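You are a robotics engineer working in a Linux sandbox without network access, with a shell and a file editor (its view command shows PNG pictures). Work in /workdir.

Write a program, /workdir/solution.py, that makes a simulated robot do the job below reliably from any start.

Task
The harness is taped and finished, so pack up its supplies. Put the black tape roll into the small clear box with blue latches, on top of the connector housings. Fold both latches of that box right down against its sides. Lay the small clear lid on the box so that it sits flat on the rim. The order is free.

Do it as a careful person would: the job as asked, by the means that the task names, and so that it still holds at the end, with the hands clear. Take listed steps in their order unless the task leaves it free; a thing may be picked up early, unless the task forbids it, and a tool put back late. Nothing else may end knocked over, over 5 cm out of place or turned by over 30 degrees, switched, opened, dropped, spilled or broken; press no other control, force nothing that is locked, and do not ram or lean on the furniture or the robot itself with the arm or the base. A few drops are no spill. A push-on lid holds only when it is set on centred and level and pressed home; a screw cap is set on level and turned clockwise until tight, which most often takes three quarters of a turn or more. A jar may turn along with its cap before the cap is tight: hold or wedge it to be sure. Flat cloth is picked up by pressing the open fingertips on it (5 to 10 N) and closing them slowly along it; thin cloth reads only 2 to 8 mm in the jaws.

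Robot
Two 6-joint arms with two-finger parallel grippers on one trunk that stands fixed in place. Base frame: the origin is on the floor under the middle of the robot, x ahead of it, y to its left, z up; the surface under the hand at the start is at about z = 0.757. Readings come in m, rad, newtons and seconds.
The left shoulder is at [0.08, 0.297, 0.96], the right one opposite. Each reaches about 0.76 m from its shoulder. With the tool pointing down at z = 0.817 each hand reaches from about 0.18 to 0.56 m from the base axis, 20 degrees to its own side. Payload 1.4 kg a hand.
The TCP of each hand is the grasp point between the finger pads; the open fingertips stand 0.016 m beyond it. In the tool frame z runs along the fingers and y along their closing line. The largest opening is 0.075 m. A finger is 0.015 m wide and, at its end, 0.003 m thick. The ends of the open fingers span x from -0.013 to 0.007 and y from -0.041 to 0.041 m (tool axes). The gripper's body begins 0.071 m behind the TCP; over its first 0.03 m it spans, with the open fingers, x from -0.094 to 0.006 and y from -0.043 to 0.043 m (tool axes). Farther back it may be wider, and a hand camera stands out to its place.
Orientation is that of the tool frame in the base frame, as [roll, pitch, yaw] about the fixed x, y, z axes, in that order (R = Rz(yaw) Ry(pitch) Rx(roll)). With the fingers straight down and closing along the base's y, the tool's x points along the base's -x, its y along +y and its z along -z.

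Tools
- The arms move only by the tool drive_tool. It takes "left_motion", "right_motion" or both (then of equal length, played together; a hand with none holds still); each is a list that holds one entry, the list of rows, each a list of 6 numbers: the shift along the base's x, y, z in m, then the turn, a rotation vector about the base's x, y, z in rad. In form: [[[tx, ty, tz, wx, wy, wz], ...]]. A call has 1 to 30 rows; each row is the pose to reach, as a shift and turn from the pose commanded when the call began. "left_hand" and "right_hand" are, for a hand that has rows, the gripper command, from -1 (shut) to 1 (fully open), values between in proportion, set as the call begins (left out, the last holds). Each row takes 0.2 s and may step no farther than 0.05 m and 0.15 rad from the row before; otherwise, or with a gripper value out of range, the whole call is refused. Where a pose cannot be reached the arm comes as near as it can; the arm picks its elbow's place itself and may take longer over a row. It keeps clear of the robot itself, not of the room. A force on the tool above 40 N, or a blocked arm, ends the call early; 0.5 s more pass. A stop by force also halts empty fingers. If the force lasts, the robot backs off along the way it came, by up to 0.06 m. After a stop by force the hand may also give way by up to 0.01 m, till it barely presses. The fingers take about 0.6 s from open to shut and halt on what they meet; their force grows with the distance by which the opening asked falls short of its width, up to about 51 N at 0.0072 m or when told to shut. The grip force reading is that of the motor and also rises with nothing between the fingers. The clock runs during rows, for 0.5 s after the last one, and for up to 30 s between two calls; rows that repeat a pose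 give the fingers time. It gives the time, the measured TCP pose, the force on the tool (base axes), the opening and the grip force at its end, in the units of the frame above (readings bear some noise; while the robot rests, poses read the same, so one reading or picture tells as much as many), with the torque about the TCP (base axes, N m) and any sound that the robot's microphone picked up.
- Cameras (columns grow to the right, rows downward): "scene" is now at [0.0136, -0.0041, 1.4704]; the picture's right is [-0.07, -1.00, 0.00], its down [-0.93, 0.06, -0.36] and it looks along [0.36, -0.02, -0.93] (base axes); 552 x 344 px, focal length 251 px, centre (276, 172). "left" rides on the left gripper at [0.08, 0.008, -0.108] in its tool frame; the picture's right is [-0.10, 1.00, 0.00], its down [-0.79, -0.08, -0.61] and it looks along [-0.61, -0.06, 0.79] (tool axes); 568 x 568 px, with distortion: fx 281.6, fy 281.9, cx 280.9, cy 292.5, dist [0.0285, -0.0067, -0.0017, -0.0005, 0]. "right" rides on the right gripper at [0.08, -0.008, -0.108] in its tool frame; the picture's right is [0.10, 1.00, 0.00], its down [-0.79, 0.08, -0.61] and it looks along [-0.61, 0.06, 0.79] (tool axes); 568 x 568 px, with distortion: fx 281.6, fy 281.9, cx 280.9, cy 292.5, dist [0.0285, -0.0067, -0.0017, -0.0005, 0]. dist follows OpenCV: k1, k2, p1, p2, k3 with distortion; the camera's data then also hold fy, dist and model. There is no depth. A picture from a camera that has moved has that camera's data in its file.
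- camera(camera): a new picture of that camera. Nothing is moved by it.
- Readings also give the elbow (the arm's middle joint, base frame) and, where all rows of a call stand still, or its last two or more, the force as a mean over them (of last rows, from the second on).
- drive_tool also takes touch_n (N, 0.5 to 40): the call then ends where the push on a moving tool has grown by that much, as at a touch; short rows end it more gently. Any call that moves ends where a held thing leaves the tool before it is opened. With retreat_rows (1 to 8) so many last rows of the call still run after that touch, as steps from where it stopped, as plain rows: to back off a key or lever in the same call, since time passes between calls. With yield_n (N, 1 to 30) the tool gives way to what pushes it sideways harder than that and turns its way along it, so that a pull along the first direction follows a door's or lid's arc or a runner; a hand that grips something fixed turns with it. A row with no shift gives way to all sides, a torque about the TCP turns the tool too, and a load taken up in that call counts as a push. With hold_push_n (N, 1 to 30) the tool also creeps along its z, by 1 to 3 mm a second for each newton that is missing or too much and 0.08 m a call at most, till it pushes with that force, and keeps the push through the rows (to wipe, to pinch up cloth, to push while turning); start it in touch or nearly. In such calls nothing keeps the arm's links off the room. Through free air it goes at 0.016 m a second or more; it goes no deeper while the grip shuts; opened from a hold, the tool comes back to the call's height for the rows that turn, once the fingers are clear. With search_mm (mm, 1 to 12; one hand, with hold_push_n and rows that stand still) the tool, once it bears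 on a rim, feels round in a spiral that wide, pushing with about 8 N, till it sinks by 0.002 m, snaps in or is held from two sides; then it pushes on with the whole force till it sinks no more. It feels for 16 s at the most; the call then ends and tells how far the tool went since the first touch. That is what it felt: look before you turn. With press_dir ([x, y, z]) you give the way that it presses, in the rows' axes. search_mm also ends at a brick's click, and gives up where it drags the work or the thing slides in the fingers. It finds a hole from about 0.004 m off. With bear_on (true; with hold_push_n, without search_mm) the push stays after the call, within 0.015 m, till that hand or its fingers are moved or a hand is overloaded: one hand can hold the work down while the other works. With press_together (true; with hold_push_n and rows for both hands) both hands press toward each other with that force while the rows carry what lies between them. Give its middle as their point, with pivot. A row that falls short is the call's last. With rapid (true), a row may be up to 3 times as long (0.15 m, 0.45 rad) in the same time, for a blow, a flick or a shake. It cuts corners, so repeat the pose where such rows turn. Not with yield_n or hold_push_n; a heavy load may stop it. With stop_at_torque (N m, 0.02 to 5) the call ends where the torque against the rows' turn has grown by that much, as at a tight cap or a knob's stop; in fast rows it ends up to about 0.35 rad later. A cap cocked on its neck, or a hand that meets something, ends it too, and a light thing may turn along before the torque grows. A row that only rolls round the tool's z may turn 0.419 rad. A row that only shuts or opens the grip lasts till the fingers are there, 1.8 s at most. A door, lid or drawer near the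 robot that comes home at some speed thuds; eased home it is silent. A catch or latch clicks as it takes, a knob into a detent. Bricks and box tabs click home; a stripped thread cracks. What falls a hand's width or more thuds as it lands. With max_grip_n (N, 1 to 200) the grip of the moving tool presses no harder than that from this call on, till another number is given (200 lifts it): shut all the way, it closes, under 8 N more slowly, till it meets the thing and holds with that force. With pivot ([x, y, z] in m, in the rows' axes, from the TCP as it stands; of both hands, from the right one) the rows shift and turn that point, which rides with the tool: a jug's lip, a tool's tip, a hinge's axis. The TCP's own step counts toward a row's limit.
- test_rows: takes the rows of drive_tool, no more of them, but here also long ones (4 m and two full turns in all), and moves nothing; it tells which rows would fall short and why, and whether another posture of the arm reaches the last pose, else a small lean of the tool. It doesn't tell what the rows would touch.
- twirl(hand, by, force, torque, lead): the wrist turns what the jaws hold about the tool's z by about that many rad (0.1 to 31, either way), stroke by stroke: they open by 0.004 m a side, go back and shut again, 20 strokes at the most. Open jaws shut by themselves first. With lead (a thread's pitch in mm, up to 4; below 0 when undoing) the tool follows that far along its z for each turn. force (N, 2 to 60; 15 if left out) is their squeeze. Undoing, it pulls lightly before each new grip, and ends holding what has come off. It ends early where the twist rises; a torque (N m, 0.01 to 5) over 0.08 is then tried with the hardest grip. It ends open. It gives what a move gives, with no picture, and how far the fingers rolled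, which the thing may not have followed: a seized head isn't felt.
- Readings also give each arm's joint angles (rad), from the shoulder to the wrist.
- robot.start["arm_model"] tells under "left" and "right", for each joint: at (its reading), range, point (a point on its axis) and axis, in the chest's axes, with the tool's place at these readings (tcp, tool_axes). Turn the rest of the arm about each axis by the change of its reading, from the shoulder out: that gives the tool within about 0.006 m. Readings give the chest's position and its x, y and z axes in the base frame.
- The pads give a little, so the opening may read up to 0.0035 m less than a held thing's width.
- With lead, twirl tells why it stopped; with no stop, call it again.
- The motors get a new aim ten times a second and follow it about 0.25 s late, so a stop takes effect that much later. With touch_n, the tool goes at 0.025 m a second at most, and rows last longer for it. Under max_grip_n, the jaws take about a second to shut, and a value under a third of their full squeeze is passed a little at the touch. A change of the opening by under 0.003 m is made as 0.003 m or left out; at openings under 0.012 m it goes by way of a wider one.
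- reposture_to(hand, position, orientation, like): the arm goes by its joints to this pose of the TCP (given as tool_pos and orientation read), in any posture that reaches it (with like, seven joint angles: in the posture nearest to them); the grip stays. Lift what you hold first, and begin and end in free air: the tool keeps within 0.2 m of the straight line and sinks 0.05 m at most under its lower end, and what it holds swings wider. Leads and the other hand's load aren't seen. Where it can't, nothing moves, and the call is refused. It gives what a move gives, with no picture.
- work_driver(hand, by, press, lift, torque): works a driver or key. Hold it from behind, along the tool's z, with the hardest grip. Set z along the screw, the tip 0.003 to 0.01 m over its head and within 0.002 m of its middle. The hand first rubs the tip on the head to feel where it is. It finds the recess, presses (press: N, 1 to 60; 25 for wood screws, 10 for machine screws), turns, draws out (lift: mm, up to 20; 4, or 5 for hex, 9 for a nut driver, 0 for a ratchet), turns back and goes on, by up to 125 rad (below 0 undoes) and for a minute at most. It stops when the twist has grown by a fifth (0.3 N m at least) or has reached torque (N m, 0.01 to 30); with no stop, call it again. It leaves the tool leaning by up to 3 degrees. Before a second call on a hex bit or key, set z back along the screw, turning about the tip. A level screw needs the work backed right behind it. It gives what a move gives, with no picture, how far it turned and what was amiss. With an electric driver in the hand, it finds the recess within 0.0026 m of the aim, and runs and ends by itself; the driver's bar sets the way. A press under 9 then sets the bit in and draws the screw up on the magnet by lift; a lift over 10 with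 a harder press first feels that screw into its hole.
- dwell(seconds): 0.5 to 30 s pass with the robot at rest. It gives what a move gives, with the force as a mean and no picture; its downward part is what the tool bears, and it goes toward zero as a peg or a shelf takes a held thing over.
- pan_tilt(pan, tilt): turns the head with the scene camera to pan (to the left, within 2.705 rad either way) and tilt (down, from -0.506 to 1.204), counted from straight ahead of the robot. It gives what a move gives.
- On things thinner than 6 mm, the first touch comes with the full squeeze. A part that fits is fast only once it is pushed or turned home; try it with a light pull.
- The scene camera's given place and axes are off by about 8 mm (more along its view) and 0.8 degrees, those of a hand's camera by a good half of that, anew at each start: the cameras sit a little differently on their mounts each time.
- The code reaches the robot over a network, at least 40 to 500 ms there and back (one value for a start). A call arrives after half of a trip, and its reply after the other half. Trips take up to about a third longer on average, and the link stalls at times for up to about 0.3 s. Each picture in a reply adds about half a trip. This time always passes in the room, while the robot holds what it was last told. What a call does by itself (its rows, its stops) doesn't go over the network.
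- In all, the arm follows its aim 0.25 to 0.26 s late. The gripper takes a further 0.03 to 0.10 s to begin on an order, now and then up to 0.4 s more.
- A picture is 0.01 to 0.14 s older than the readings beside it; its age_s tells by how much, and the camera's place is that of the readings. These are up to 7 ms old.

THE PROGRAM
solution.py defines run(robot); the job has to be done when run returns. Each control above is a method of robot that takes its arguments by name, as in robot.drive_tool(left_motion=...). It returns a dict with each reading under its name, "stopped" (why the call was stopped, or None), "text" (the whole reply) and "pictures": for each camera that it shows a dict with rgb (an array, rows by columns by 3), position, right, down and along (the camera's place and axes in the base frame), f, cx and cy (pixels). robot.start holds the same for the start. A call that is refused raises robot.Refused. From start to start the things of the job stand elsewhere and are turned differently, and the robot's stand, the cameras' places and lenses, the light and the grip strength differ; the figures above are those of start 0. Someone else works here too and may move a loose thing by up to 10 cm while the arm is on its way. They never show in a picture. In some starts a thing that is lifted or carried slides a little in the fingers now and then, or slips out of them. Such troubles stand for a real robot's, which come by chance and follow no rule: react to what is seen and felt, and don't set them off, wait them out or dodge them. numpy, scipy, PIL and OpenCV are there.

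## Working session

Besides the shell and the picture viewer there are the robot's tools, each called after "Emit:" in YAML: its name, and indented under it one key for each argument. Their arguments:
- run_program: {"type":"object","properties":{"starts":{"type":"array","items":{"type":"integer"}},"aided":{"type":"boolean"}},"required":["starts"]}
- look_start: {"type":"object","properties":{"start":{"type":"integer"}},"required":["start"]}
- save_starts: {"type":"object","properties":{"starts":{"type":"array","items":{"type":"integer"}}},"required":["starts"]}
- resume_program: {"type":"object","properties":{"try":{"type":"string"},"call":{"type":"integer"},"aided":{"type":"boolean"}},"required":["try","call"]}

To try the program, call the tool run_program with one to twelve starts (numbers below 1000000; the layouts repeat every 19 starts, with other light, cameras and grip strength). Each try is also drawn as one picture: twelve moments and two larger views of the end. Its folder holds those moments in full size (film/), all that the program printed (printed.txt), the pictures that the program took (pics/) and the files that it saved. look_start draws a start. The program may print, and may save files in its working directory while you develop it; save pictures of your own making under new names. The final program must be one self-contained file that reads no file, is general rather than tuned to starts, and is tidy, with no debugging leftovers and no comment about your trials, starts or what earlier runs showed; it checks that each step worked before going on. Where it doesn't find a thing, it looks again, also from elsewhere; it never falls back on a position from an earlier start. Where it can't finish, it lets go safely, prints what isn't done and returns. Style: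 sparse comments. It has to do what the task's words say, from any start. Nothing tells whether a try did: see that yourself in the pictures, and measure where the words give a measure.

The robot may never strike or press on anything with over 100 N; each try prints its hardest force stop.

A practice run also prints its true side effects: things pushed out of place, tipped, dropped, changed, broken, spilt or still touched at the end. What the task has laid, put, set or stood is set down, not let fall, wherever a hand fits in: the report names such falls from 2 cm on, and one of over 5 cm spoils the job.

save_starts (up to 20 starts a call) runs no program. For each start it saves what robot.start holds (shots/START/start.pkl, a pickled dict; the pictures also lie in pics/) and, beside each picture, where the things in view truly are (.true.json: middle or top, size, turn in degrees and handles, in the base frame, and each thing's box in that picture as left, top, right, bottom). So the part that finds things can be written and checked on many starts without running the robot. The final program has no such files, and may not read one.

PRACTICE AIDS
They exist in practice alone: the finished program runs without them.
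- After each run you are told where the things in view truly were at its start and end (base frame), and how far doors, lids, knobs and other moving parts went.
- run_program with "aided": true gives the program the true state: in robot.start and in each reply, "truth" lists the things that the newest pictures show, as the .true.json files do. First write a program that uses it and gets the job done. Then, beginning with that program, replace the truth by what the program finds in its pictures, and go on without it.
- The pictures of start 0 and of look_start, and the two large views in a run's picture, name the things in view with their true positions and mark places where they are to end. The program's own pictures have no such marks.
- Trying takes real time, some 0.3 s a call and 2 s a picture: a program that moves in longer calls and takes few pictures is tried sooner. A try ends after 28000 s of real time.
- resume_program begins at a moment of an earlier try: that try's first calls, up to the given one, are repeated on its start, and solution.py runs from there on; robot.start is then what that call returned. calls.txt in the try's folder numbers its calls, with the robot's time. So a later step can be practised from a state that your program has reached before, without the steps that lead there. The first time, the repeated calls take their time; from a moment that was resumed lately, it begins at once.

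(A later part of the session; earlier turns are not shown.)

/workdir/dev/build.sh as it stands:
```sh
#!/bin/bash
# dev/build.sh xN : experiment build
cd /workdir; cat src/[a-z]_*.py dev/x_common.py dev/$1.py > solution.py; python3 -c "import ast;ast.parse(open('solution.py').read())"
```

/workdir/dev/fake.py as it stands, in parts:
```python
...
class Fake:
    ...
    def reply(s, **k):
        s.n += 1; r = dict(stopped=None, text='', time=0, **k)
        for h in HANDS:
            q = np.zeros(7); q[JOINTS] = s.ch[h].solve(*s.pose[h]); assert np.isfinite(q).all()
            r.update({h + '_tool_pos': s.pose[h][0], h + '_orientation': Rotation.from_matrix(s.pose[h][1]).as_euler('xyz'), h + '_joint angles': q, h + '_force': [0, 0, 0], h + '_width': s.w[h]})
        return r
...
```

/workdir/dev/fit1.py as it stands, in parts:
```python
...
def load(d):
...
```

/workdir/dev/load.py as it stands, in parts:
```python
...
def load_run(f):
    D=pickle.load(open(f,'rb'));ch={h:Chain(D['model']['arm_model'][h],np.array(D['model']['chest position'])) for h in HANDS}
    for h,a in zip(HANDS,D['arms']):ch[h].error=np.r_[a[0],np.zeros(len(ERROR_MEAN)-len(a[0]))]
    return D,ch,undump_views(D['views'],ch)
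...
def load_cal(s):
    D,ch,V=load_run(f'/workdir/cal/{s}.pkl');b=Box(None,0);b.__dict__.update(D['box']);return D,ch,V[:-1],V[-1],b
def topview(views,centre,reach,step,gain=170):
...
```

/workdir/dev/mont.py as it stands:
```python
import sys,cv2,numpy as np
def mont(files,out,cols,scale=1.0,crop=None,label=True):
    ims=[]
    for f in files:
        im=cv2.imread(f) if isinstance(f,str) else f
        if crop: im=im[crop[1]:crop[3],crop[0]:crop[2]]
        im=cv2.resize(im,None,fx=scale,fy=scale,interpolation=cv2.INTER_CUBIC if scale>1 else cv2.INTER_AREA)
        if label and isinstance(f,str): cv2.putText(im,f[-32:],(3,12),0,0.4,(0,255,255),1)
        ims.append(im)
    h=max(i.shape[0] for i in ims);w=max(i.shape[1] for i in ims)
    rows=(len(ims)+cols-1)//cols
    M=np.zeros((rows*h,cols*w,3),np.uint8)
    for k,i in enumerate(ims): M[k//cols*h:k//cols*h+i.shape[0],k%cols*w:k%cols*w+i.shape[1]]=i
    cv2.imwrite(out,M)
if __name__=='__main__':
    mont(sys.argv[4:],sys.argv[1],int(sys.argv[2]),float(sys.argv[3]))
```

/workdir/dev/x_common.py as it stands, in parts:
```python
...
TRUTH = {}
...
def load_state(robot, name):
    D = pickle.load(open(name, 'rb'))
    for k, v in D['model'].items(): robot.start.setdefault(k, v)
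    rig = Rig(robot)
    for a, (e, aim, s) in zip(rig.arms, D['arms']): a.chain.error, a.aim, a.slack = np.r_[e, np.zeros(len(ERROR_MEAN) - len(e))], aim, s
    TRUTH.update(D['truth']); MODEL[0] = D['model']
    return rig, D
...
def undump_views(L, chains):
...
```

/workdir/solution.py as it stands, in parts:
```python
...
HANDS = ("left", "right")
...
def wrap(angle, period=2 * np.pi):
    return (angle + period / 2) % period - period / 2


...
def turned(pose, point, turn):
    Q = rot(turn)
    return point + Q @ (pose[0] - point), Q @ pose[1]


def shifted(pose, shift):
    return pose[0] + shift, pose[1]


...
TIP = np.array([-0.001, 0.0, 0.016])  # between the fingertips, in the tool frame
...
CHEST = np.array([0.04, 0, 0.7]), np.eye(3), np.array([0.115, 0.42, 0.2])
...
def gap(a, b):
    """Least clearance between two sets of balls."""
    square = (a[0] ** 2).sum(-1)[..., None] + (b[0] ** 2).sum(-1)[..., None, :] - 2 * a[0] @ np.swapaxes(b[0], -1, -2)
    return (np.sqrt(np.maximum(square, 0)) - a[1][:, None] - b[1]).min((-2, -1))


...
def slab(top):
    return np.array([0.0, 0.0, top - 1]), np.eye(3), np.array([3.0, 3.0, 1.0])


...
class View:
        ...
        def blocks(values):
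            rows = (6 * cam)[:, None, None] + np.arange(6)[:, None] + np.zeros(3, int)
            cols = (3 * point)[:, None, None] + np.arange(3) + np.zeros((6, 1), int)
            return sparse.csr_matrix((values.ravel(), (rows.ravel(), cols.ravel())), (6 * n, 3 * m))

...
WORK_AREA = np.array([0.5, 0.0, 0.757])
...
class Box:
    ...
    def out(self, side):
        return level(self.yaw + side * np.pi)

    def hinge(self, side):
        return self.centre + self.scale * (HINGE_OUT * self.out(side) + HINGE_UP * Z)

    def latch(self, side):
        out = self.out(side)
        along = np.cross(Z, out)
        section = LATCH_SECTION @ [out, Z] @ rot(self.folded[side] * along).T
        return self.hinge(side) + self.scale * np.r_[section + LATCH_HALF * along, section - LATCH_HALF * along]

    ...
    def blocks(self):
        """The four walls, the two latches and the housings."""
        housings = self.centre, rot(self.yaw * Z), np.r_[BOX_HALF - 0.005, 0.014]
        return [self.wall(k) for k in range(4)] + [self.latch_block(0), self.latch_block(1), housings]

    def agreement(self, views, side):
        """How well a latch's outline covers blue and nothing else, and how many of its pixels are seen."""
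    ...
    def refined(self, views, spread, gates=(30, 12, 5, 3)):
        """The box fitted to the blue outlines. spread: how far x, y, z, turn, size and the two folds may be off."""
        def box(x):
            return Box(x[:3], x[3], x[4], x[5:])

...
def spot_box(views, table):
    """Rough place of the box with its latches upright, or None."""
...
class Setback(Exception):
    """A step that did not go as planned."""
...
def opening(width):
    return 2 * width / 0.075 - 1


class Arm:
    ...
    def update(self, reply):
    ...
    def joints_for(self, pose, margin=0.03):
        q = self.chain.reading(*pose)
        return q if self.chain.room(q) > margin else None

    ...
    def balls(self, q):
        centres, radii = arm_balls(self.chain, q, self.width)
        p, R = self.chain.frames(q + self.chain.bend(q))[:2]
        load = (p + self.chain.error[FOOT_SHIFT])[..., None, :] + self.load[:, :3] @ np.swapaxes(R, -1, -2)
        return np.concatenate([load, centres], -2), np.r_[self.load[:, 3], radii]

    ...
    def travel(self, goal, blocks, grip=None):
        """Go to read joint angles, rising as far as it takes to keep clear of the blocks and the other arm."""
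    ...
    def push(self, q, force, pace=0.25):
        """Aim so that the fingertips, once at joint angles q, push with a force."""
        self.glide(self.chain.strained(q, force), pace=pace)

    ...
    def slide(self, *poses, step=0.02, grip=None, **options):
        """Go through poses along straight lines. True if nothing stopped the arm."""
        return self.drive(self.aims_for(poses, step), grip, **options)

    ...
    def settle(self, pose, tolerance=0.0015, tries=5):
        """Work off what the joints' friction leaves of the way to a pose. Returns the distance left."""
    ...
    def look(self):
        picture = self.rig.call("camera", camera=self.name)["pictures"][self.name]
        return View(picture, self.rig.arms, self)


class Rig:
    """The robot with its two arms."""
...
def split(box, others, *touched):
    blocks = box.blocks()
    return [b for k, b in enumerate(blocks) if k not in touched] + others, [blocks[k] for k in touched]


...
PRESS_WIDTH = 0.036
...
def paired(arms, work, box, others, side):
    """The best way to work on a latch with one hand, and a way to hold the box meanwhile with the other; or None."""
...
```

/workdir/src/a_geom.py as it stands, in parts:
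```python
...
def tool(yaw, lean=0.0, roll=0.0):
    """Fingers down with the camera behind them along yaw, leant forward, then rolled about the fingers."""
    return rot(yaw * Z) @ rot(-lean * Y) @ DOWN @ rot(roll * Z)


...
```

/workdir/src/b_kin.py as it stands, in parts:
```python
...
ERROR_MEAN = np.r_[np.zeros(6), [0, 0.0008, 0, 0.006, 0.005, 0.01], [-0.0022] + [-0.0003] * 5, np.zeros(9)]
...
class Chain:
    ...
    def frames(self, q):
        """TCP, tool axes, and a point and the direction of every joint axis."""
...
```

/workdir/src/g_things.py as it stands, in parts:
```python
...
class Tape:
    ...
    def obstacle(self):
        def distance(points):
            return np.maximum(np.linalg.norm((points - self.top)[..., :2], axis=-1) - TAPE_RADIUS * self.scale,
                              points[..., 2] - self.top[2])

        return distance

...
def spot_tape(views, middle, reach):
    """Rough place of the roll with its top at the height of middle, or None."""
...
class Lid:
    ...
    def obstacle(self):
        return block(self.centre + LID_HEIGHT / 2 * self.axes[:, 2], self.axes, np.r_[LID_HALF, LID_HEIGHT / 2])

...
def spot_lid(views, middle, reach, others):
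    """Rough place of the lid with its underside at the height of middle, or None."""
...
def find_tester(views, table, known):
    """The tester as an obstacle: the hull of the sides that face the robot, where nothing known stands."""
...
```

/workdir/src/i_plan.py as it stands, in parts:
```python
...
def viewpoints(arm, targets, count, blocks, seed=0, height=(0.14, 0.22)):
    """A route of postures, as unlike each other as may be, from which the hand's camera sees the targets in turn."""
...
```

View /workdir/dev/a.png

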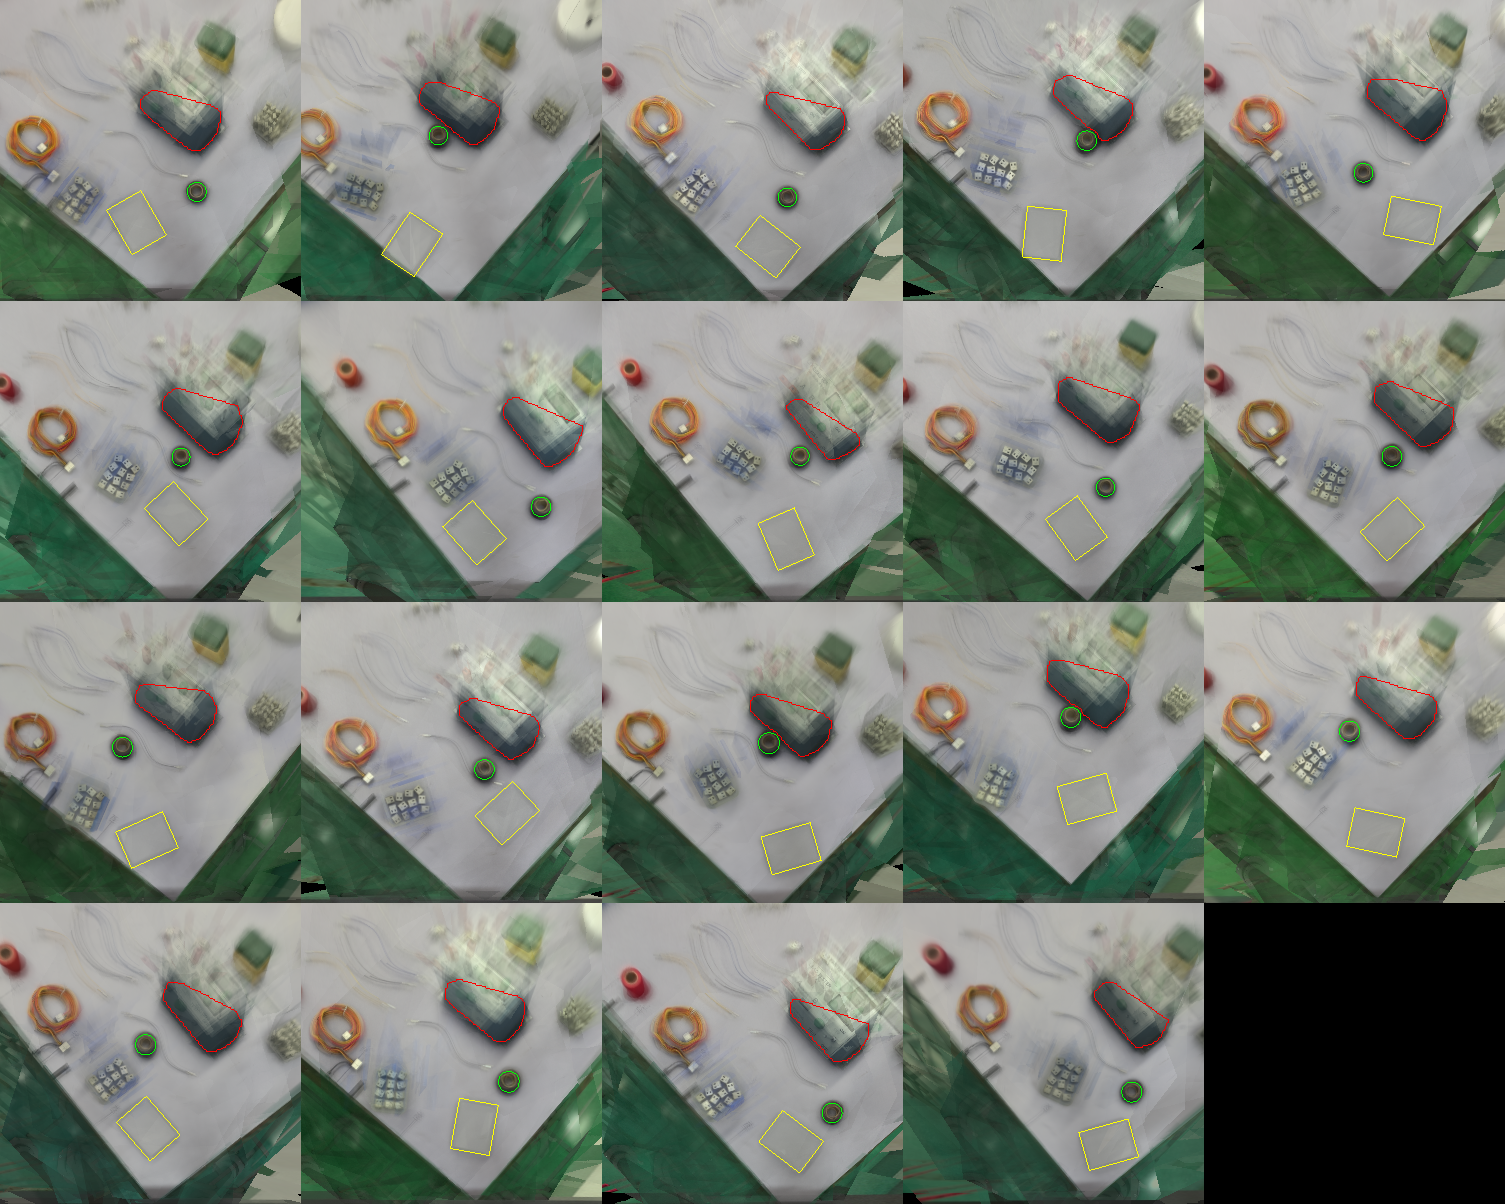

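```bash
cd /workdir && export OMP_NUM_THREADS=1 OPENBLAS_NUM_THREADS=1 && cat > src/j_job.py <<'E'


# ---------------------------------------------------------------- the job

class Job:
    def __init__(self, robot):
        self.rig = Rig(robot)
        self.arms = self.rig.arms
        self.table = WORK_AREA[2]
        self.box = self.tape = self.lid = self.tester = None
        self.holding = None

    def others(self, *apart_from, floor=0.02):
        """Obstacles other than the box. The floor allows for the leads and small parts that lie about."""
        things = [thing.obstacle() for thing in (self.tape, self.lid) if thing and thing not in apart_from]
        return [slab(self.table + floor), CHEST, self.tester, *things]

    def everything(self, *apart_from, floor=0.02):
        return self.others(*apart_from, floor=floor) + self.box.blocks()

    def understand(self, views):
        self.box = spot_box(views, self.table).refined(views, [0.01, 0.01, 0.003, 0.1, 0.01, 0.05, 0.05])
        self.tape = spot_tape(views, np.r_[0.53, -0.1, self.table + TAPE_HEIGHT], 0.4).refined(views)
        known = [self.box.obstacle(), self.tape.obstacle()]
        self.tester = find_tester(views, self.table, known)
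        self.lid = spot_lid(views, np.r_[0.45, -0.1, self.table], 0.36, known + [self.tester]).refined(views)

    def park(self, arm):
        arm.travel(arm.rest, self.everything())

    def come_to(self, way, width, folds=(0.02, 0.02)):
        """Bring a hand to the start of a way at the box, look, and return the poses for the box as it stands."""
        arm, old = way.arm, self.box
        arm.travel(way.q[0], self.everything(), opening(width))
        view = arm.look()
        self.box = old.refined([view], [0.004, 0.004, 0.0005, 0.03, 0.001, *folds])
        LOG('come_to', self, view, old)
        return [turned(shifted(pose, self.box.centre - old.centre), self.box.centre, (self.box.yaw - old.yaw) * Z)
                for pose in way.poses]

    def take_box(self, way):
        arm = way.arm
        poses = self.come_to(way, 0.024)
        arm.settle(poses[0], 0.003)
        arm.slide(poses[1], step=0.01)
        arm.settle(poses[1], 0.002, 2)
        self.holding = way
        arm.hold(5, -1, max_grip_n=30)
        LOG('took', self, arm)
        if not 0.001 < arm.width < 0.006:
            raise Setback("the fingers missed the wall of the box")
        return poses

    def leave_box(self):
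        if self.holding:
            arm, self.holding = self.holding.arm, None
            arm.push(arm.q, np.zeros(3))
            arm.hold(2, opening(0.024))
            arm.slide(shifted(arm.pose, 0.04 * Z))
            LOG('left', self, arm)

    def hold_box(self, work, side):
        """Hold the box down so that the other hand can work on a latch. Returns the way of that hand."""
        pair = paired(self.arms, work, self.box, self.others(), side)
        if pair is None:
            raise Setback("a latch is out of reach")
        way, hold = pair
        if self.holding and self.holding.arm is hold.arm:
            fits = [w for w in work(way.arm, self.box, self.others(), side) if w.cost < way.cost + 1.5
                    and gap(w.balls, hold.arm.balls(hold.arm.q)).min() > 0.015]
            if fits:
                return fits[0]
        self.leave_box()
        if gap(way.arm.balls(way.arm.q), hold.balls).min() < 0.08:
            self.park(way.arm)
        self.take_box(hold)
        hold.arm.push(hold.arm.q, -11 * Z)
        LOG('held', self, hold.arm)
        return way

    def tilt_latch(self, side):
        way = self.hold_box(tilting_ways, side)
        arm = way.arm
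        over, *arc, clear = self.come_to(way, 0.03)
        arm.settle(over, 0.003)
        arm.slide(arc[0], step=0.01)
        arm.settle(arc[0], 0.002, 3)
        arm.hold(5, -1, max_grip_n=30)
        LOG('pinched', self, arm, side)
        arm.slide(*arc[1:], step=0.005)
        LOG('tilted', self, arm, side)
        self.box.folded[side] = np.arcsin(-arm.pose[1][:, 1] @ Z * np.sign(arm.pose[1][:, 1] @ self.box.out(side)))
        arm.push(arm.q, np.zeros(3))
        arm.hold(2, opening(0.03))
        arm.slide(clear, shifted(clear, 0.03 * Z))
        LOG('cleared', self, arm, side)

    def press_latch(self, side):
        way = self.hold_box(pressing_ways, side)
        arm = way.arm
        over, landing, deep = self.come_to(way, PRESS_WIDTH, 0.02 + 0.2 * np.eye(2)[side])
        arm.settle(over, 0.002)
        arm.slide(landing, step=0.01)
        LOG('landed', self, arm, side)
        goal = arm.joints_for(deep, -0.05)
        for force in range(0, 25, 3):
            arm.push(goal, -force * Z)
            LOG('press %d' % force, self, arm, side)
            if arm.pose[0][2] < deep[0][2] + 0.002:
                break
        arm.hold(6, -1, max_grip_n=200)
        LOG('shut', self, arm, side)
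        arm.push(arm.q, np.zeros(3))
        LOG('eased', self, arm, side)
        arm.hold(2, opening(PRESS_WIDTH))
        arm.slide(shifted(arm.pose, 0.055 * Z))
        self.box.folded[side] = np.pi
        LOG('cleared', self, arm, side)
E
cat >> dev/x_common.py <<'E'
def resume(robot):
    """Job at the end of the saved survey of this start."""
    key = np.array(robot.start['right_joint angles'] + robot.start['left_joint angles']) if isinstance(robot.start['left_joint angles'], list) else np.r_[robot.start['right_joint angles'], robot.start['left_joint angles']]
    S = int(open('/workdir/dev/which').read()) if not hasattr(robot, 'S') else robot.S
    if S < 0:
        T = {t['name']: t for t in robot.start['truth']}
        c = np.array(T['small parts box']['centre'])
        S = min(range(19), key=lambda s: np.linalg.norm(np.array(CENTRES[s]) - c[:2]))
    rig, D = load_state(robot, f'/workdir/cal/{S}.pkl')
    job = Job(robot); job.rig, job.arms, job.table = rig, rig.arms, D['table']
    job.views = undump_views(D['views'], {a.name: a.chain for a in rig.arms})[:-1]
    job.understand(job.views)
    b = TRUTH['small parts box']; OFF[:] = job.box.centre - np.r_[b['centre'][:2], b['foot_top_z'][0]]
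    print('start', S)
    return job
OFF = np.zeros(3)
QUIET = [False]
def true_folds(box):
    L = [TRUTH[n + ' latch of the small parts box'] for n in ('left', 'right')]
    if (np.array(L[0]['pivot']) - L[1]['pivot']) @ box.out(0) < 0: L = L[::-1]
    return np.array([180 - l['now'] for l in L])
def box_err(box):
    b = TRUTH['small parts box']
    return 'err %.0f %.0f mm %.1f deg' % (*(box.centre - OFF - b['centre'])[:2] * 1e3, np.degrees(wrap(box.yaw - np.radians(b['yaw']), np.pi)))
def LOG(label, job, a=None, b=None):
    t = TRUTH['small parts box']
    if label == 'come_to':
        print('%-8s %s -> %s folds %s true %s agree %s' % (label, box_err(b), box_err(job.box), np.degrees(job.box.folded).round(), true_folds(job.box).round(), [tuple(int(x) for x in job.box.agreement([a], s)) for s in (0, 1)]))
        return
    if QUIET[0] and label.split()[0] in ('press', 'landed', 'eased', 'pinched', 'took'): return
    a.look(); t = TRUTH['small parts box']
    s = ''
    if b is not None:
        p, R = a.pose; d = (p + R @ TIP - job.box.hinge(b)) * 1e3
        s = 'tip %.0f %.0f' % (d @ job.box.out(b), d[2])
    print('%-8s %s %s w %.1f F %s | folds %s box %s %s tilt %s' % (label, a.name[0], s, a.width * 1e3, a.force.round(), true_folds(job.box).round(), t['centre'][:2], t['yaw'], t['tilt']))
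E
python3 - <<'E'
import pickle
C=[pickle.load(open(f'/workdir/cal/{s}.pkl','rb'))['truth']['small parts box']['centre'][:2] for s in range(19)]
open('/workdir/dev/x_common.py','a').write('CENTRES = %s\n'%C)
print(C)
E
echo -1 > dev/which
cat > dev/x7.py <<'E'


def run(robot):
    job = resume(robot)
    for side in (0, 1):
        try:
            job.tilt_latch(side)
            job.press_latch(side)
        except Setback as e:
            print('SETBACK', e)
    job.leave_box()
    for arm in job.arms: job.park(arm)
E
dev/build.sh x7
cat > dev/dry.py <<'E'
import sys
exec(open('/workdir/solution.py').read()); exec(open('/workdir/dev/fake.py').read())
for s in map(int,sys.argv[1:]):
    r=Fake(s); r.S=s; D=pickle.load(open(f'/workdir/cal/{s}.pkl','rb'))
    for h,a in zip(HANDS,D['arms']): r.pose[h]=a[1]
    r.start.update(r.reply()); LOG=lambda *a,**k:None; t=time.time()
    run(r); print('calls',r.n,'rows',r.rows,'%.0fs'%(time.time()-t))
E
python3 dev/dry.py 0 2
```

```text
[[0.461, 0.145], [0.495, 0.202], [0.495, 0.106], [0.545, 0.105], [0.507, 0.088], [0.528, 0.022], [0.508, -0.075], [0.582, -0.033], [0.567, 0.039], [0.505, 0.004], [0.448, 0.125], [0.446, 0.063], [0.529, 0.042], [0.5, 0.105], [0.578, 0.053], [0.519, 0.046], [0.492, 0.118], [0.477, 0.028], [0.514, -0.105]]
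start 0
calls 80 rows 409 6s
start 2
SETBACK a pose is out of the left arm's reach
calls 68 rows 391 5s
```

Emit:
resume_program:
  try: "016_start0"
  call: 69
  aided: true

```text
start 0: the program crashed; ended at 140 s after 0 calls; force stops 0; side effects: none; picture: runs/018_start0/film.png
truly, at the start (base frame, m): left latch of the small parts box middle [0.498, 0.196, 0.821], turned to 180.0 degrees (shut 0.0, open 180.0); right latch of the small parts box middle [0.424, 0.094, 0.821], turned to 180.0 degrees (shut 0.0, open 180.0); insulating tape middle [0.48, -0.212, 0.766], turned 19.0 degrees; small parts box middle [0.461, 0.145, 0.785], turned -126.0 degrees; small box lid middle [0.388, -0.03, 0.767], turned 120.0 degrees; small box rim top [0.461, 0.145, 0.812], turned -126.0 degrees; connector housing middle [0.423, 0.172, 0.766], turned 141.0 degrees; connector housing middle [0.406, 0.147, 0.766], turned 162.0 degrees; connector housing middle [0.441, 0.197, 0.766], turned -125.0 degrees; connector housing middle [0.448, 0.154, 0.766], turned -107.0 degrees; connector housing middle [0.43, 0.13, 0.766], turned -27.0 degrees; connector housing middle [0.466, 0.179, 0.766], turned 123.0 degrees; connector housing middle [0.473, 0.136, 0.766], turned -126.0 degrees; connector housing middle [0.455, 0.112, 0.766], turned -17.0 degrees; connector housing middle [0.491, 0.161, 0.766], turned 32.0 degrees; small black harness plug middle [0.504, 0.304, 0.76], turned 137.0 degrees
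truly, at the end (base frame, m): left latch of the small parts box middle [0.498, 0.196, 0.821], turned to 180.0 degrees (shut 0.0, open 180.0); right latch of the small parts box middle [0.424, 0.094, 0.821], turned to 180.0 degrees (shut 0.0, open 180.0); insulating tape middle [0.48, -0.212, 0.766], turned 19.0 degrees; small parts box middle [0.461, 0.145, 0.785], turned -126.0 degrees; small box lid middle [0.388, -0.03, 0.767], turned 120.0 degrees; small box rim top [0.461, 0.145, 0.812], turned -126.0 degrees; grey lead terminal farther from the olive bench middle [0.535, -0.168, 0.759], turned 171.0 degrees; tester power switch middle [0.648, -0.207, 0.834], turned to -22.0 degrees (shut -22.0, open 22.0); test button middle [0.683, -0.173, 0.823], slid to -0.0 (shut 0.0, open 0.004); grey lead middle [0.61, -0.058, 0.758]; connector housing middle [0.48, 0.094, 0.766], turned -149.0 degrees; connector housing middle [0.455, 0.112, 0.766], turned -17.0 degrees; connector housing middle [0.498, 0.118, 0.766], turned -57.0 degrees; connector housing middle [0.43, 0.13, 0.766], turned -27.0 degrees; connector housing middle [0.473, 0.136, 0.766], turned -126.0 degrees; small black harness plug middle [0.504, 0.304, 0.76], turned 137.0 degrees
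truly, parts that move: left latch of the small parts box turns from 0 (shut) to 180 (open) degrees: 180 at the start, 180 to 180 on the way, 180 at the end; right latch of the small parts box turns from 0 (shut) to 180 (open) degrees: 180 at the start, 180 to 180 on the way, 180 at the end; tester power switch turns from -22 (shut) to 22 (open) degrees: -22 at the start, -22 to -22 on the way, -22 at the end; test button slides from 0 (shut) to 4 (open) mm: -0 at the start, -0 to -0 on the way, -0 at the end
Traceback (most recent call last):
  File "solution.py", line 1451, in run
    job = resume(robot)
  File "solution.py", line 1415, in resume
    if S < 0:
       ^^^^^
TypeError: '<' not supported between instances of 'function' and 'int'
```

```bash
cd /workdir && python3 - <<'E'
s=open('dev/x_common.py').read()
a=s.index("    key = np.array(robot.start['right_joint");b=s.index("    if S < 0:")
s=s[:a]+"    S = robot.__dict__.get('S', -1)\n"+s[b:]
open('dev/x_common.py','w').write(s)
E
dev/build.sh x7
```

```text
(no output)
```

Emit:
resume_program:
  try: "016_start0"
  call: 69
  aided: true

```text
start 0: the program ran to its end; ended at 280 s after 91 calls; force stops 0; side effects: none; picture: runs/019_start0/film.png
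truly, at the start (base frame, m): left latch of the small parts box middle [0.498, 0.196, 0.821], turned to 180.0 degrees (shut 0.0, open 180.0); right latch of the small parts box middle [0.424, 0.094, 0.821], turned to 180.0 degrees (shut 0.0, open 180.0); insulating tape middle [0.48, -0.212, 0.766], turned 19.0 degrees; small parts box middle [0.461, 0.145, 0.785], turned -126.0 degrees; small box lid middle [0.388, -0.03, 0.767], turned 120.0 degrees; small box rim top [0.461, 0.145, 0.812], turned -126.0 degrees; connector housing middle [0.423, 0.172, 0.766], turned 141.0 degrees; connector housing middle [0.406, 0.147, 0.766], turned 162.0 degrees; connector housing middle [0.441, 0.197, 0.766], turned -125.0 degrees; connector housing middle [0.448, 0.154, 0.766], turned -107.0 degrees; connector housing middle [0.43, 0.13, 0.766], turned -27.0 degrees; connector housing middle [0.466, 0.179, 0.766], turned 123.0 degrees; connector housing middle [0.473, 0.136, 0.766], turned -126.0 degrees; connector housing middle [0.455, 0.112, 0.766], turned -17.0 degrees; connector housing middle [0.491, 0.161, 0.766], turned 32.0 degrees; small black harness plug middle [0.504, 0.304, 0.76], turned 137.0 degrees
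truly, at the end (base frame, m): left latch of the small parts box middle [0.499, 0.191, 0.821], turned to 180.0 degrees (shut 0.0, open 180.0); right latch of the small parts box middle [0.417, 0.079, 0.814], turned to 118.8 degrees (shut 0.0, open 180.0); insulating tape middle [0.48, -0.212, 0.766], turned 19.0 degrees; small parts box middle [0.462, 0.14, 0.785], turned -126.0 degrees; small box lid middle [0.388, -0.03, 0.767], turned 120.0 degrees; small box rim top [0.462, 0.14, 0.812], turned -126.0 degrees
truly, parts that move: left latch of the small parts box turns from 0 (shut) to 180 (open) degrees: 180 at the start, 180 to 180 on the way, 180 at the end; right latch of the small parts box turns from 0 (shut) to 180 (open) degrees: 180 at the start, 118.8 to 180 on the way, 118.8 at the end; tester power switch turns from -22 (shut) to 22 (open) degrees: -22 at the start, -22 to -22 on the way, -22 at the end; test button slides from 0 (shut) to 4 (open) mm: -0 at the start, -0 to -0 on the way, -0 at the end
start 0
come_to  err 0 0 mm 0.2 deg -> err -1 0 mm 0.3 deg folds [-1. -2.] true [0. 0.] agree [(615, 882), (0, 0)]
took     r  w 0.0 F [ 3.  1. -1.] | folds [0. 0.] box [0.461, 0.145] -126.0 tilt 0
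SETBACK the fingers missed the wall of the box
left     r  w 23.9 F [-2. -1. -2.] | folds [0. 0.] box [0.461, 0.145] -126.0 tilt 0
come_to  err -1 0 mm 0.3 deg -> err -0 0 mm 0.3 deg folds [ 1. -1.] true [0. 0.] agree [(7770, 8908), (1338, 1943)]
took     l  w 2.5 F [ 0. -0. -1.] | folds [0. 0.] box [0.462, 0.144] -126.0 tilt 0
held     l  w 2.5 F [-1.  0.  9.] | folds [0. 0.] box [0.462, 0.144] -126.0 tilt 0
come_to  err -1 1 mm 0.3 deg -> err 2 0 mm 0.6 deg folds [ 0. -2.] true [0. 0.] agree [(2147, 2786), (3955, 4561)]
pinched  r tip -1 13 w 9.9 F [5. 4. 1.] | folds [0. 8.] box [0.462, 0.144] -126.0 tilt 0
tilted   r tip 11 7 w 9.0 F [1. 4. 1.] | folds [ 0. 60.] box [0.463, 0.143] -126.0 tilt 0
cleared  r tip 33 58 w 29.8 F [ 3.  3. -3.] | folds [ 0. 60.] box [0.463, 0.142] -125.0 tilt 0
come_to  err 1 2 mm 0.6 deg -> err 1 1 mm 0.4 deg folds [-0. 64.] true [ 0. 60.] agree [(2092, 2612), (3798, 4016)]
landed   r tip -4 25 w 35.7 F [-3. -1.  2.] | folds [ 0. 61.] box [0.463, 0.142] -126.0 tilt 0
press 0  r tip -11 13 w 35.7 F [3. 4. 2.] | folds [ 0. 61.] box [0.463, 0.142] -126.0 tilt 0
press 3  r tip -12 11 w 35.7 F [6. 3. 5.] | folds [ 0. 61.] box [0.463, 0.142] -126.0 tilt 0
press 6  r tip -11 9 w 35.3 F [3. 1. 8.] | folds [ 0. 61.] box [0.463, 0.142] -126.0 tilt 0
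press 9  r tip -10 9 w 35.3 F [ 3.  2. 10.] | folds [ 0. 61.] box [0.463, 0.142] -126.0 tilt 0
press 12 r tip -10 7 w 35.3 F [-0. -1. 12.] | folds [ 0. 61.] box [0.463, 0.142] -126.0 tilt 0
press 15 r tip -9 7 w 35.0 F [-2. -0. 14.] | folds [ 0. 61.] box [0.463, 0.142] -126.0 tilt 0
press 18 r tip -7 4 w 35.0 F [ 5.  3. 18.] | folds [ 0. 61.] box [0.462, 0.141] -126.0 tilt 0
press 21 r tip -6 3 w 35.0 F [ 1.  1. 20.] | folds [ 0. 61.] box [0.462, 0.141] -126.0 tilt 0
press 24 r tip -5 2 w 34.7 F [ 3.  3. 24.] | folds [ 0. 61.] box [0.462, 0.141] -126.0 tilt 0
shut     r tip 10 -2 w 0.0 F [ 2.  1. 24.] | folds [ 0. 61.] box [0.462, 0.141] -126.0 tilt 0
eased    r tip 9 9 w 0.0 F [-3.  0.  0.] | folds [ 0. 61.] box [0.462, 0.141] -126.0 tilt 0
cleared  r tip -7 90 w 36.0 F [6. 5. 2.] | folds [ 0. 61.] box [0.462, 0.14] -126.0 tilt 0
left     l  w 23.6 F [-1. -2. -3.] | folds [ 0. 61.] box [0.462, 0.14] -126.0 tilt 0
```

```bash
cd /workdir && ls runs/019_start0/pics | grep png | head -12 | tr '\n' ' '; python3 dev/mont.py dev/a.png 3 0.85 $(ls runs/019_start0/pics/*.png | sed -n '1,3p;5p;12p;13p')
```

```text
091_scene.png 095_right.png 106_right.png 113_right.png 118_left.png 126_left.png 128_left.png 133_right.png 142_right.png 144_right.png 148_right.png 151_right.png 
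```

View /workdir/dev/a.png

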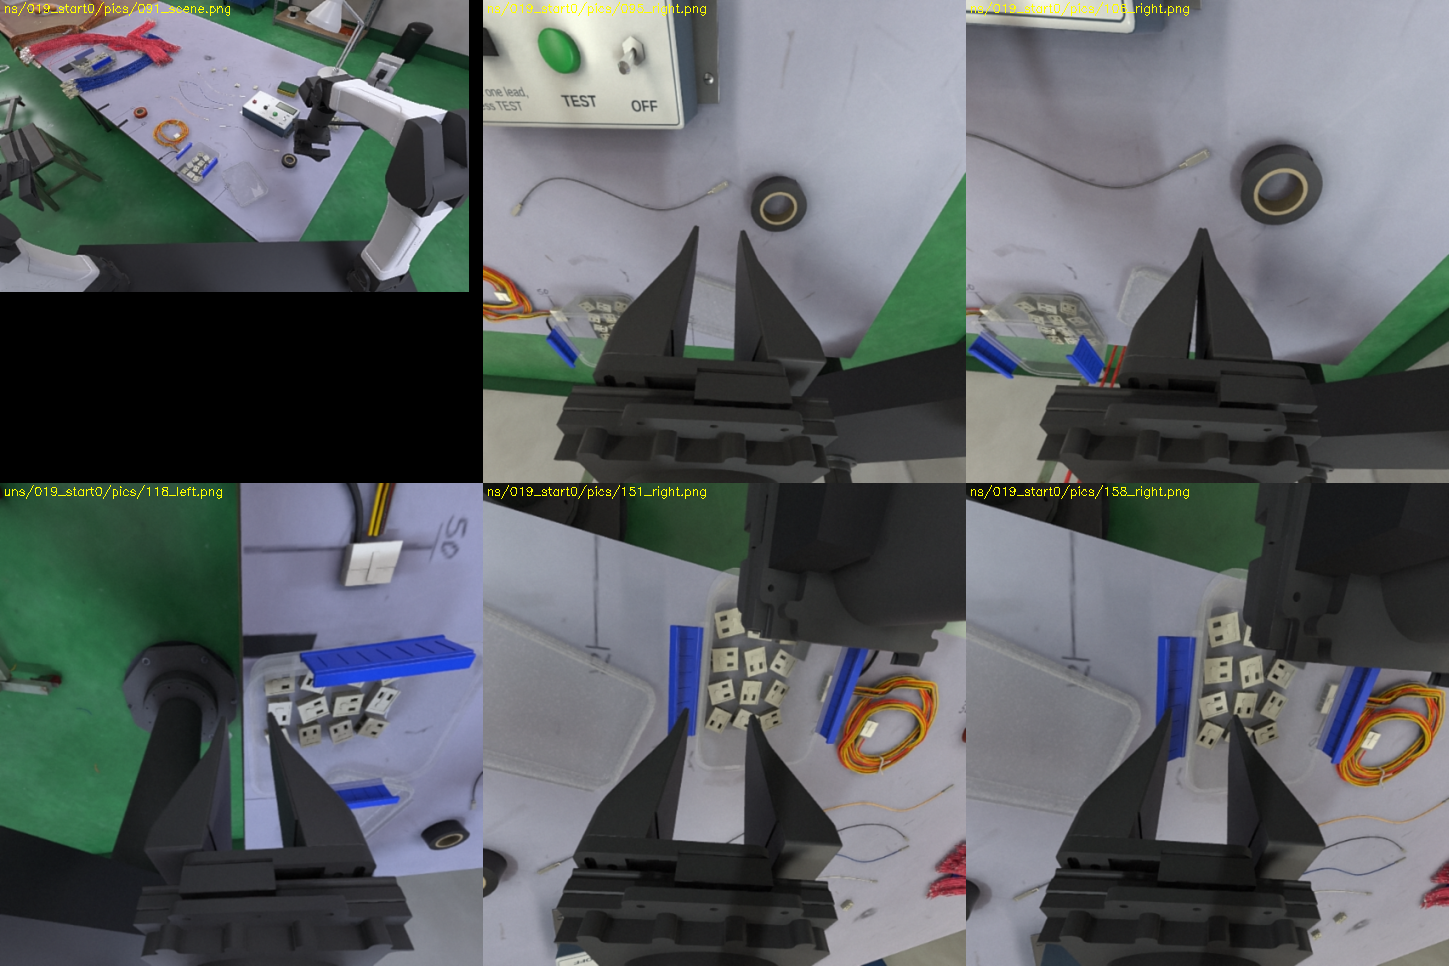

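```bash
cd /workdir && tail -4 runs/016_start0/calls.txt | cut -c1-150; head -3 runs/016_start0/calls.txt | cut -c1-150; for s in 0 1 2 3 4 5 6 7 8 9; do echo -n "$s:$(tail -1 runs/016_start$s/calls.txt | cut -c1-30) "; done; echo; for s in 10 11 12 13 14 15 16 17 18; do echo -n "$s:$(tail -1 runs/017_start$s/calls.txt | cut -c1-30) "; done; cat runs/016_start0/printed.txt
```

```text
66 132.3 s camera
67 136.9 s drive_tool
68 139.1 s drive_tool
69 139.5 s camera
1 2.9 s drive_tool
2 7.2 s drive_tool
3 8.6 s pan_tilt
0:69 139.5 s camera 1:65 111.7 s camera 2:65 97.8 s camera 3:69 120.8 s camera 4:68 126.3 s camera 5:68 102.1 s camera 6:69 141.6 s camera 7:65 117.7 s camera 8:65 99.5 s camera 9:64 100.6 s camera 
10:63 89.0 s camera 11:67 111.6 s camera 12:65 99.0 s camera 13:68 105.6 s camera 14:67 100.5 s camera 15:64 95.2 s camera 16:68 106.9 s camera 17:65 111.0 s camera 18:63 104.9 s camera calls 69 27 True
```

```bash
cd /workdir && export OMP_NUM_THREADS=1 && python3 - <<'E'
import pickle
D=pickle.load(open('cal/0.pkl','rb'))
for a in D['arms']: print(a[1][0])
E
ls runs/016_start0/pics/*scene.png; head -3 runs/019_start0/calls.txt; sed -n '66,76p' runs/019_start0/calls.txt; python3 dev/mont.py dev/a.png 3 0.85 $(ls runs/016_start0/pics/*scene.png | tail -2) runs/019_start0/pics/091_scene.png
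```

```text
[0.19940934 0.5015751  0.99977687]
[ 0.19765945 -0.50011737  1.00224375]
runs/016_start0/pics/000_scene.png
runs/016_start0/pics/005_scene.png
runs/016_start0/pics/089_scene.png
1 2.9 s drive_tool
2 7.2 s drive_tool
3 8.6 s pan_tilt
66 132.3 s camera
67 136.9 s drive_tool
68 139.1 s drive_tool
69 139.5 s camera
70 146.7 s drive_tool
71 147.7 s drive_tool
72 148.0 s camera
73 150.2 s drive_tool
74 151.3 s drive_tool
75 152.3 s drive_tool
76 153.3 s drive_tool
```

View /workdir/dev/a.png

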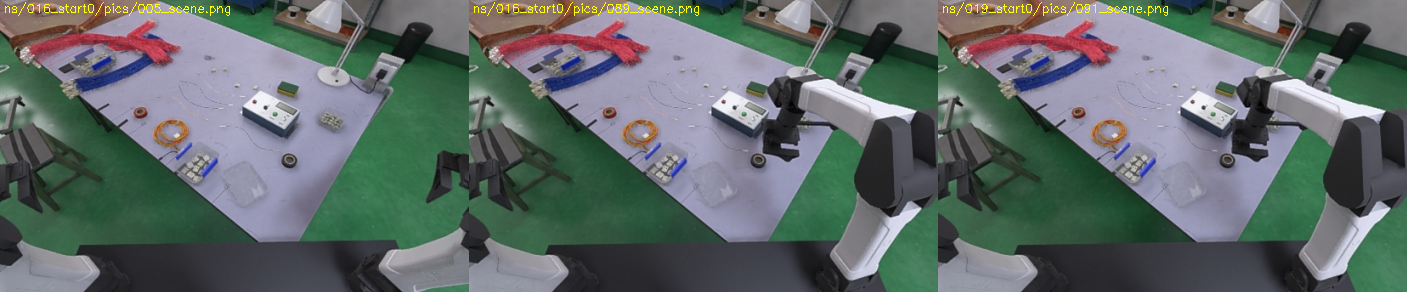

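```bash
cd /workdir && export OMP_NUM_THREADS=1 OPENBLAS_NUM_THREADS=1 && cat > dev/t30.py <<'E'
exec(open('dev/load.py').read());exec(open('dev/fake.py').read())
for s in range(19):
    D,ch,V=load_run(f'runs/01{6+(s>9)}_start{s}/state.pkl');r=Fake(s);rig=Rig(r)
    for a in rig.arms:a.chain=ch[a.name];a.q=a.rest=a.joints_for((np.array([0.2, 0.5 * a.side, 1.0]), tool(0.5 * a.side)))
    blocks = [slab(WORK_AREA[2] + 0.06), CHEST];box=spot_box([V[-1]],WORK_AREA[2]);middle=box.centre;out=[]
    for arm, targets, n in ((rig.left, [middle, middle, WORK_AREA + [-0.1, 0, 0]], 12), (rig.right, [middle, WORK_AREA + [-0.12, -0.13, 0], WORK_AREA + [0.07, -0.2, 0]], 15)):
        Q=viewpoints(arm,targets,n,blocks);W=[v for v in V if v.chain is arm.chain]
        e=[int(1e3*np.linalg.norm(arm.chain.frames(q)[0]-v.tool_pose[0])) for q,v in zip(Q,W)];out.append(e)
        if max(e)>30 and s<3:
            i=next(i for i,x in enumerate(e) if x>30);np.set_printoptions(precision=2);print(Q[i-1],W[i-1].q,'\n',Q[i],W[i].q,'\n',W[i+1].q)
    print(s,out if max(map(max,out))>25 else 'ok')
print(rig.right.chain.low,rig.right.chain.high,rig.right.rest)
E
python3 dev/t30.py
```

```text
[0.54 0.22 1.92 0.63 1.66 0.11] [0.53 0.23 1.91 0.63 1.65 0.11] 
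 [ 0.24  0.41  1.36  1.23  1.52 -0.51] [0.9  0.31 1.49 1.25 1.6  0.34] 
 [0.3  0.6  1.27 1.36 1.55 1.41]Traceback (most recent call last):
  File "/workdir/dev/t30.py", line 10, in <module>
    i=next(i for i,x in enumerate(e) if x>30);np.set_printoptions(precision=2);print(Q[i-1],W[i-1].q,'\n',Q[i],W[i].q,'\n',W[i+1].q)
                                                                                                                           ~^^^^^
IndexError: list index out of range
```

```bash
cd /workdir && export OMP_NUM_THREADS=1 && python3 - <<'E'
exec(open('dev/load.py').read())
np.set_printoptions(precision=2)
D,ch,V=load_run('runs/016_start0/state.pkl')
for v in V[12:-1]: print(v.q,v.tool_pose[0])
print(ch['right'].low,ch['right'].high)
E
cat > dev/x8.py <<'E'


def run(robot):
    rig, D = load_state(robot, '/workdir/cal/0.pkl')
    print(robot.start['text'][:900])
    arm = rig.right; arm.aim = arm.read; arm.chain.error = ERROR_MEAN.copy()
    print(arm.q, arm.rest)
    call = rig.call
    def loud(control, **a):
        r = call(control, **a); print(len(a['right_motion'][0]), np.array(a['right_motion'][0][-1]), arm.q, r['text'][:300]); return r
    rig.call = loud
    arm.travel(arm.rest, [slab(WORK_AREA[2] + 0.06), CHEST])
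E
dev/build.sh x8; sed -n '50,69p' runs/016_start0/calls.txt | tr '\n' ';'
```

```text
[-0.31 -0.52  2.21  1.2   1.24 -1.23] [ 0.24 -0.34  0.98]
[ 0.41  0.13  2.06  0.46  1.89 -0.73] [ 0.43 -0.23  0.92]
[ 0.57  0.24  1.87  1.03  1.57 -1.3 ] [ 0.35 -0.17  0.9 ]
[-0.1   0.37  1.75  0.55  1.23 -1.9 ] [ 0.54 -0.33  0.92]
[ 0.72  0.62  1.16  0.83  1.33 -1.66] [0.48 0.06 0.97]
[ 0.4   0.72  1.11  1.43  1.58 -0.53] [ 0.42 -0.17  0.92]
[ 0.91  0.59  1.35  0.73  1.72 -0.14] [0.38 0.06 0.92]
[ 0.3  -0.01  2.17  0.6   1.48 -0.14] [ 0.35 -0.2   0.9 ]
[ 0.8  -0.63  2.39  1.01  1.79 -0.73] [ 0.22 -0.22  0.96]
[ 0.59 -0.7   2.4   0.96  1.71 -0.14] [ 0.22 -0.23  0.96]
[1.21 0.19 1.75 0.74 1.72 0.1 ] [0.22 0.05 0.95]
[ 0.76 -0.33  2.43  0.58  1.77  0.56] [ 0.25 -0.13  0.91]
[0.4  0.52 1.48 0.9  1.63 0.81] [ 0.45 -0.11  0.9 ]
[ 0.14  0.59  1.24  0.95  1.33 -0.14] [ 0.51 -0.2   0.93]
[ 0.8   1.05  0.33  1.49  1.52 -0.1 ] [0.41 0.06 0.95]
[-2.58 -1.54  0.03 -1.54  0.03 -2.06] [3.02 2.06 3.05 1.54 3.11 2.06]
50 95.2 s drive_tool;51 95.5 s camera;52 99.0 s drive_tool;53 99.4 s camera;54 102.2 s drive_tool;55 103.2 s drive_tool;56 103.5 s camera;57 108.7 s drive_tool;58 109.0 s camera;59 115.6 s drive_tool;60 115.9 s camera;61 122.5 s drive_tool;62 122.9 s camera;63 126.9 s drive_tool;64 127.2 s camera;65 132.0 s drive_tool;66 132.3 s camera;67 136.9 s drive_tool;68 139.1 s drive_tool;69 139.5 s camera;
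```

Emit:
resume_program:
  try: "016_start0"
  call: 68

```text
start 0: the program ran to its end; ended at 145 s after 2 calls; force stops 0; side effects: none; picture: runs/020_start0/film.png
truly, at the start (base frame, m): left latch of the small parts box middle [0.498, 0.196, 0.821], turned to 180.0 degrees (shut 0.0, open 180.0); right latch of the small parts box middle [0.424, 0.094, 0.821], turned to 180.0 degrees (shut 0.0, open 180.0); insulating tape middle [0.48, -0.212, 0.766], turned 19.0 degrees; small parts box middle [0.461, 0.145, 0.785], turned -126.0 degrees; small box lid middle [0.388, -0.03, 0.767], turned 120.0 degrees; small box rim top [0.461, 0.145, 0.812], turned -126.0 degrees; connector housing middle [0.423, 0.172, 0.766], turned 141.0 degrees; connector housing middle [0.406, 0.147, 0.766], turned 162.0 degrees; connector housing middle [0.441, 0.197, 0.766], turned -125.0 degrees; connector housing middle [0.448, 0.154, 0.766], turned -107.0 degrees; connector housing middle [0.43, 0.13, 0.766], turned -27.0 degrees; connector housing middle [0.466, 0.179, 0.766], turned 123.0 degrees; connector housing middle [0.473, 0.136, 0.766], turned -126.0 degrees; connector housing middle [0.455, 0.112, 0.766], turned -17.0 degrees; connector housing middle [0.491, 0.161, 0.766], turned 32.0 degrees; small black harness plug middle [0.504, 0.304, 0.76], turned 137.0 degrees
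truly, at the end (base frame, m): left latch of the small parts box middle [0.498, 0.196, 0.821], turned to 180.0 degrees (shut 0.0, open 180.0); right latch of the small parts box middle [0.424, 0.094, 0.821], turned to 180.0 degrees (shut 0.0, open 180.0); insulating tape middle [0.48, -0.212, 0.766], turned 19.0 degrees; small parts box middle [0.461, 0.145, 0.785], turned -126.0 degrees; small box lid middle [0.388, -0.03, 0.767], turned 120.0 degrees; small box rim top [0.461, 0.145, 0.812], turned -126.0 degrees; small black harness plug middle [0.504, 0.304, 0.76], turned 137.0 degrees
truly, parts that move: left latch of the small parts box turns from 0 (shut) to 180 (open) degrees: 180 at the start, 180 to 180 on the way, 180 at the end; right latch of the small parts box turns from 0 (shut) to 180 (open) degrees: 180 at the start, 180 to 180 on the way, 180 at the end; tester power switch turns from -22 (shut) to 22 (open) degrees: -22 at the start, -22 to -22 on the way, -22 at the end; test button slides from 0 (shut) to 4 (open) mm: -0 at the start, -0 to -0 on the way, -0 at the end
time: 139.1
left_tool_pos: [0.1991, 0.4994, 1.0004]
left_orientation: [3.142, -0.002, -2.637]
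left_force: [-1.8, -3.3, -2.1]
left_moment: [0.02, -0.04, -0.01]
left_width: 0.075
left_grasp_force: 0.1
left_joint angles: [-0.894, 0.047, 0.0, 1.696, 1.401, 1.571, -0.389]
left_elbow: [0.0799, 0.3249, 1.2239]
right_tool_pos: [0.4213, -0.2598, 0.9347]
right_orientation: [-3.058, 0.012, -1.693]
right_force: [5.0, 0.9, 0.9]
right_moment: [-0.02, 0.02, 0.02]
right_width: 0.075
right_grasp_force: 0.0
right_joint angles: [0.232, 0.333, 0.0, 1.616, 1.11, 1.588, -1.216]
right_elbow: [0.1641, -0.2751, 1.2091]
right joints allow a turn about the tool's z of: [3.491, -0.698]
chest position: [-0.0, -0.0, 0.96]
chest axes: [[1.0, 0.0, 0.0], [0.0, 1.0, 0.0], [0.0, 0.0, 1.0]]
head pan, tilt: [0.002, 0.948]
[ 0.232  0.333  1.616  1.11   1.588 -1.216] [-0.8913  0.043   1.698   1.3963  1.5711 -0.3913]
13 [-0.1374 -0.2058  0.0482  0.0557  0.0402 -1.3385] [-0.532  0.122  1.676  1.306  1.585 -0.648] time: 142.7
left_tool_pos: [0.1991, 0.4994, 1.0004]
left_orientation: [3.142, -0.002, -2.637]
left_force: [-1.8, -3.3, -1.6]
left_moment: [-0.03, -0.05, -0.03]
left_width: 0.075
left_grasp_force: 0.1
left_joint angles: [-0.894, 0.047, 0.0, 1.696, 1.401, 1.571, -0.389]
left_elbow: [0.0799, 0.3249, 1.
8 [-0.0866 -0.0315  0.0196  0.0245  0.0112 -0.6182] [-0.888  0.028  1.695  1.401  1.581 -0.384] time: 145.1
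left_tool_pos: [0.1991, 0.4994, 1.0004]
left_orientation: [3.142, -0.002, -2.637]
left_force: [-2.4, -3.7, -1.0]
left_mean force: [-1.42, -2.62, -2.35]
left_moment: [0.0, -0.08, -0.02]
left_width: 0.075
left_grasp_force: 0.1
left_joint angles: [-0.894, 0.047, 0.0, 1.696, 1.401, 1.571, -0
```

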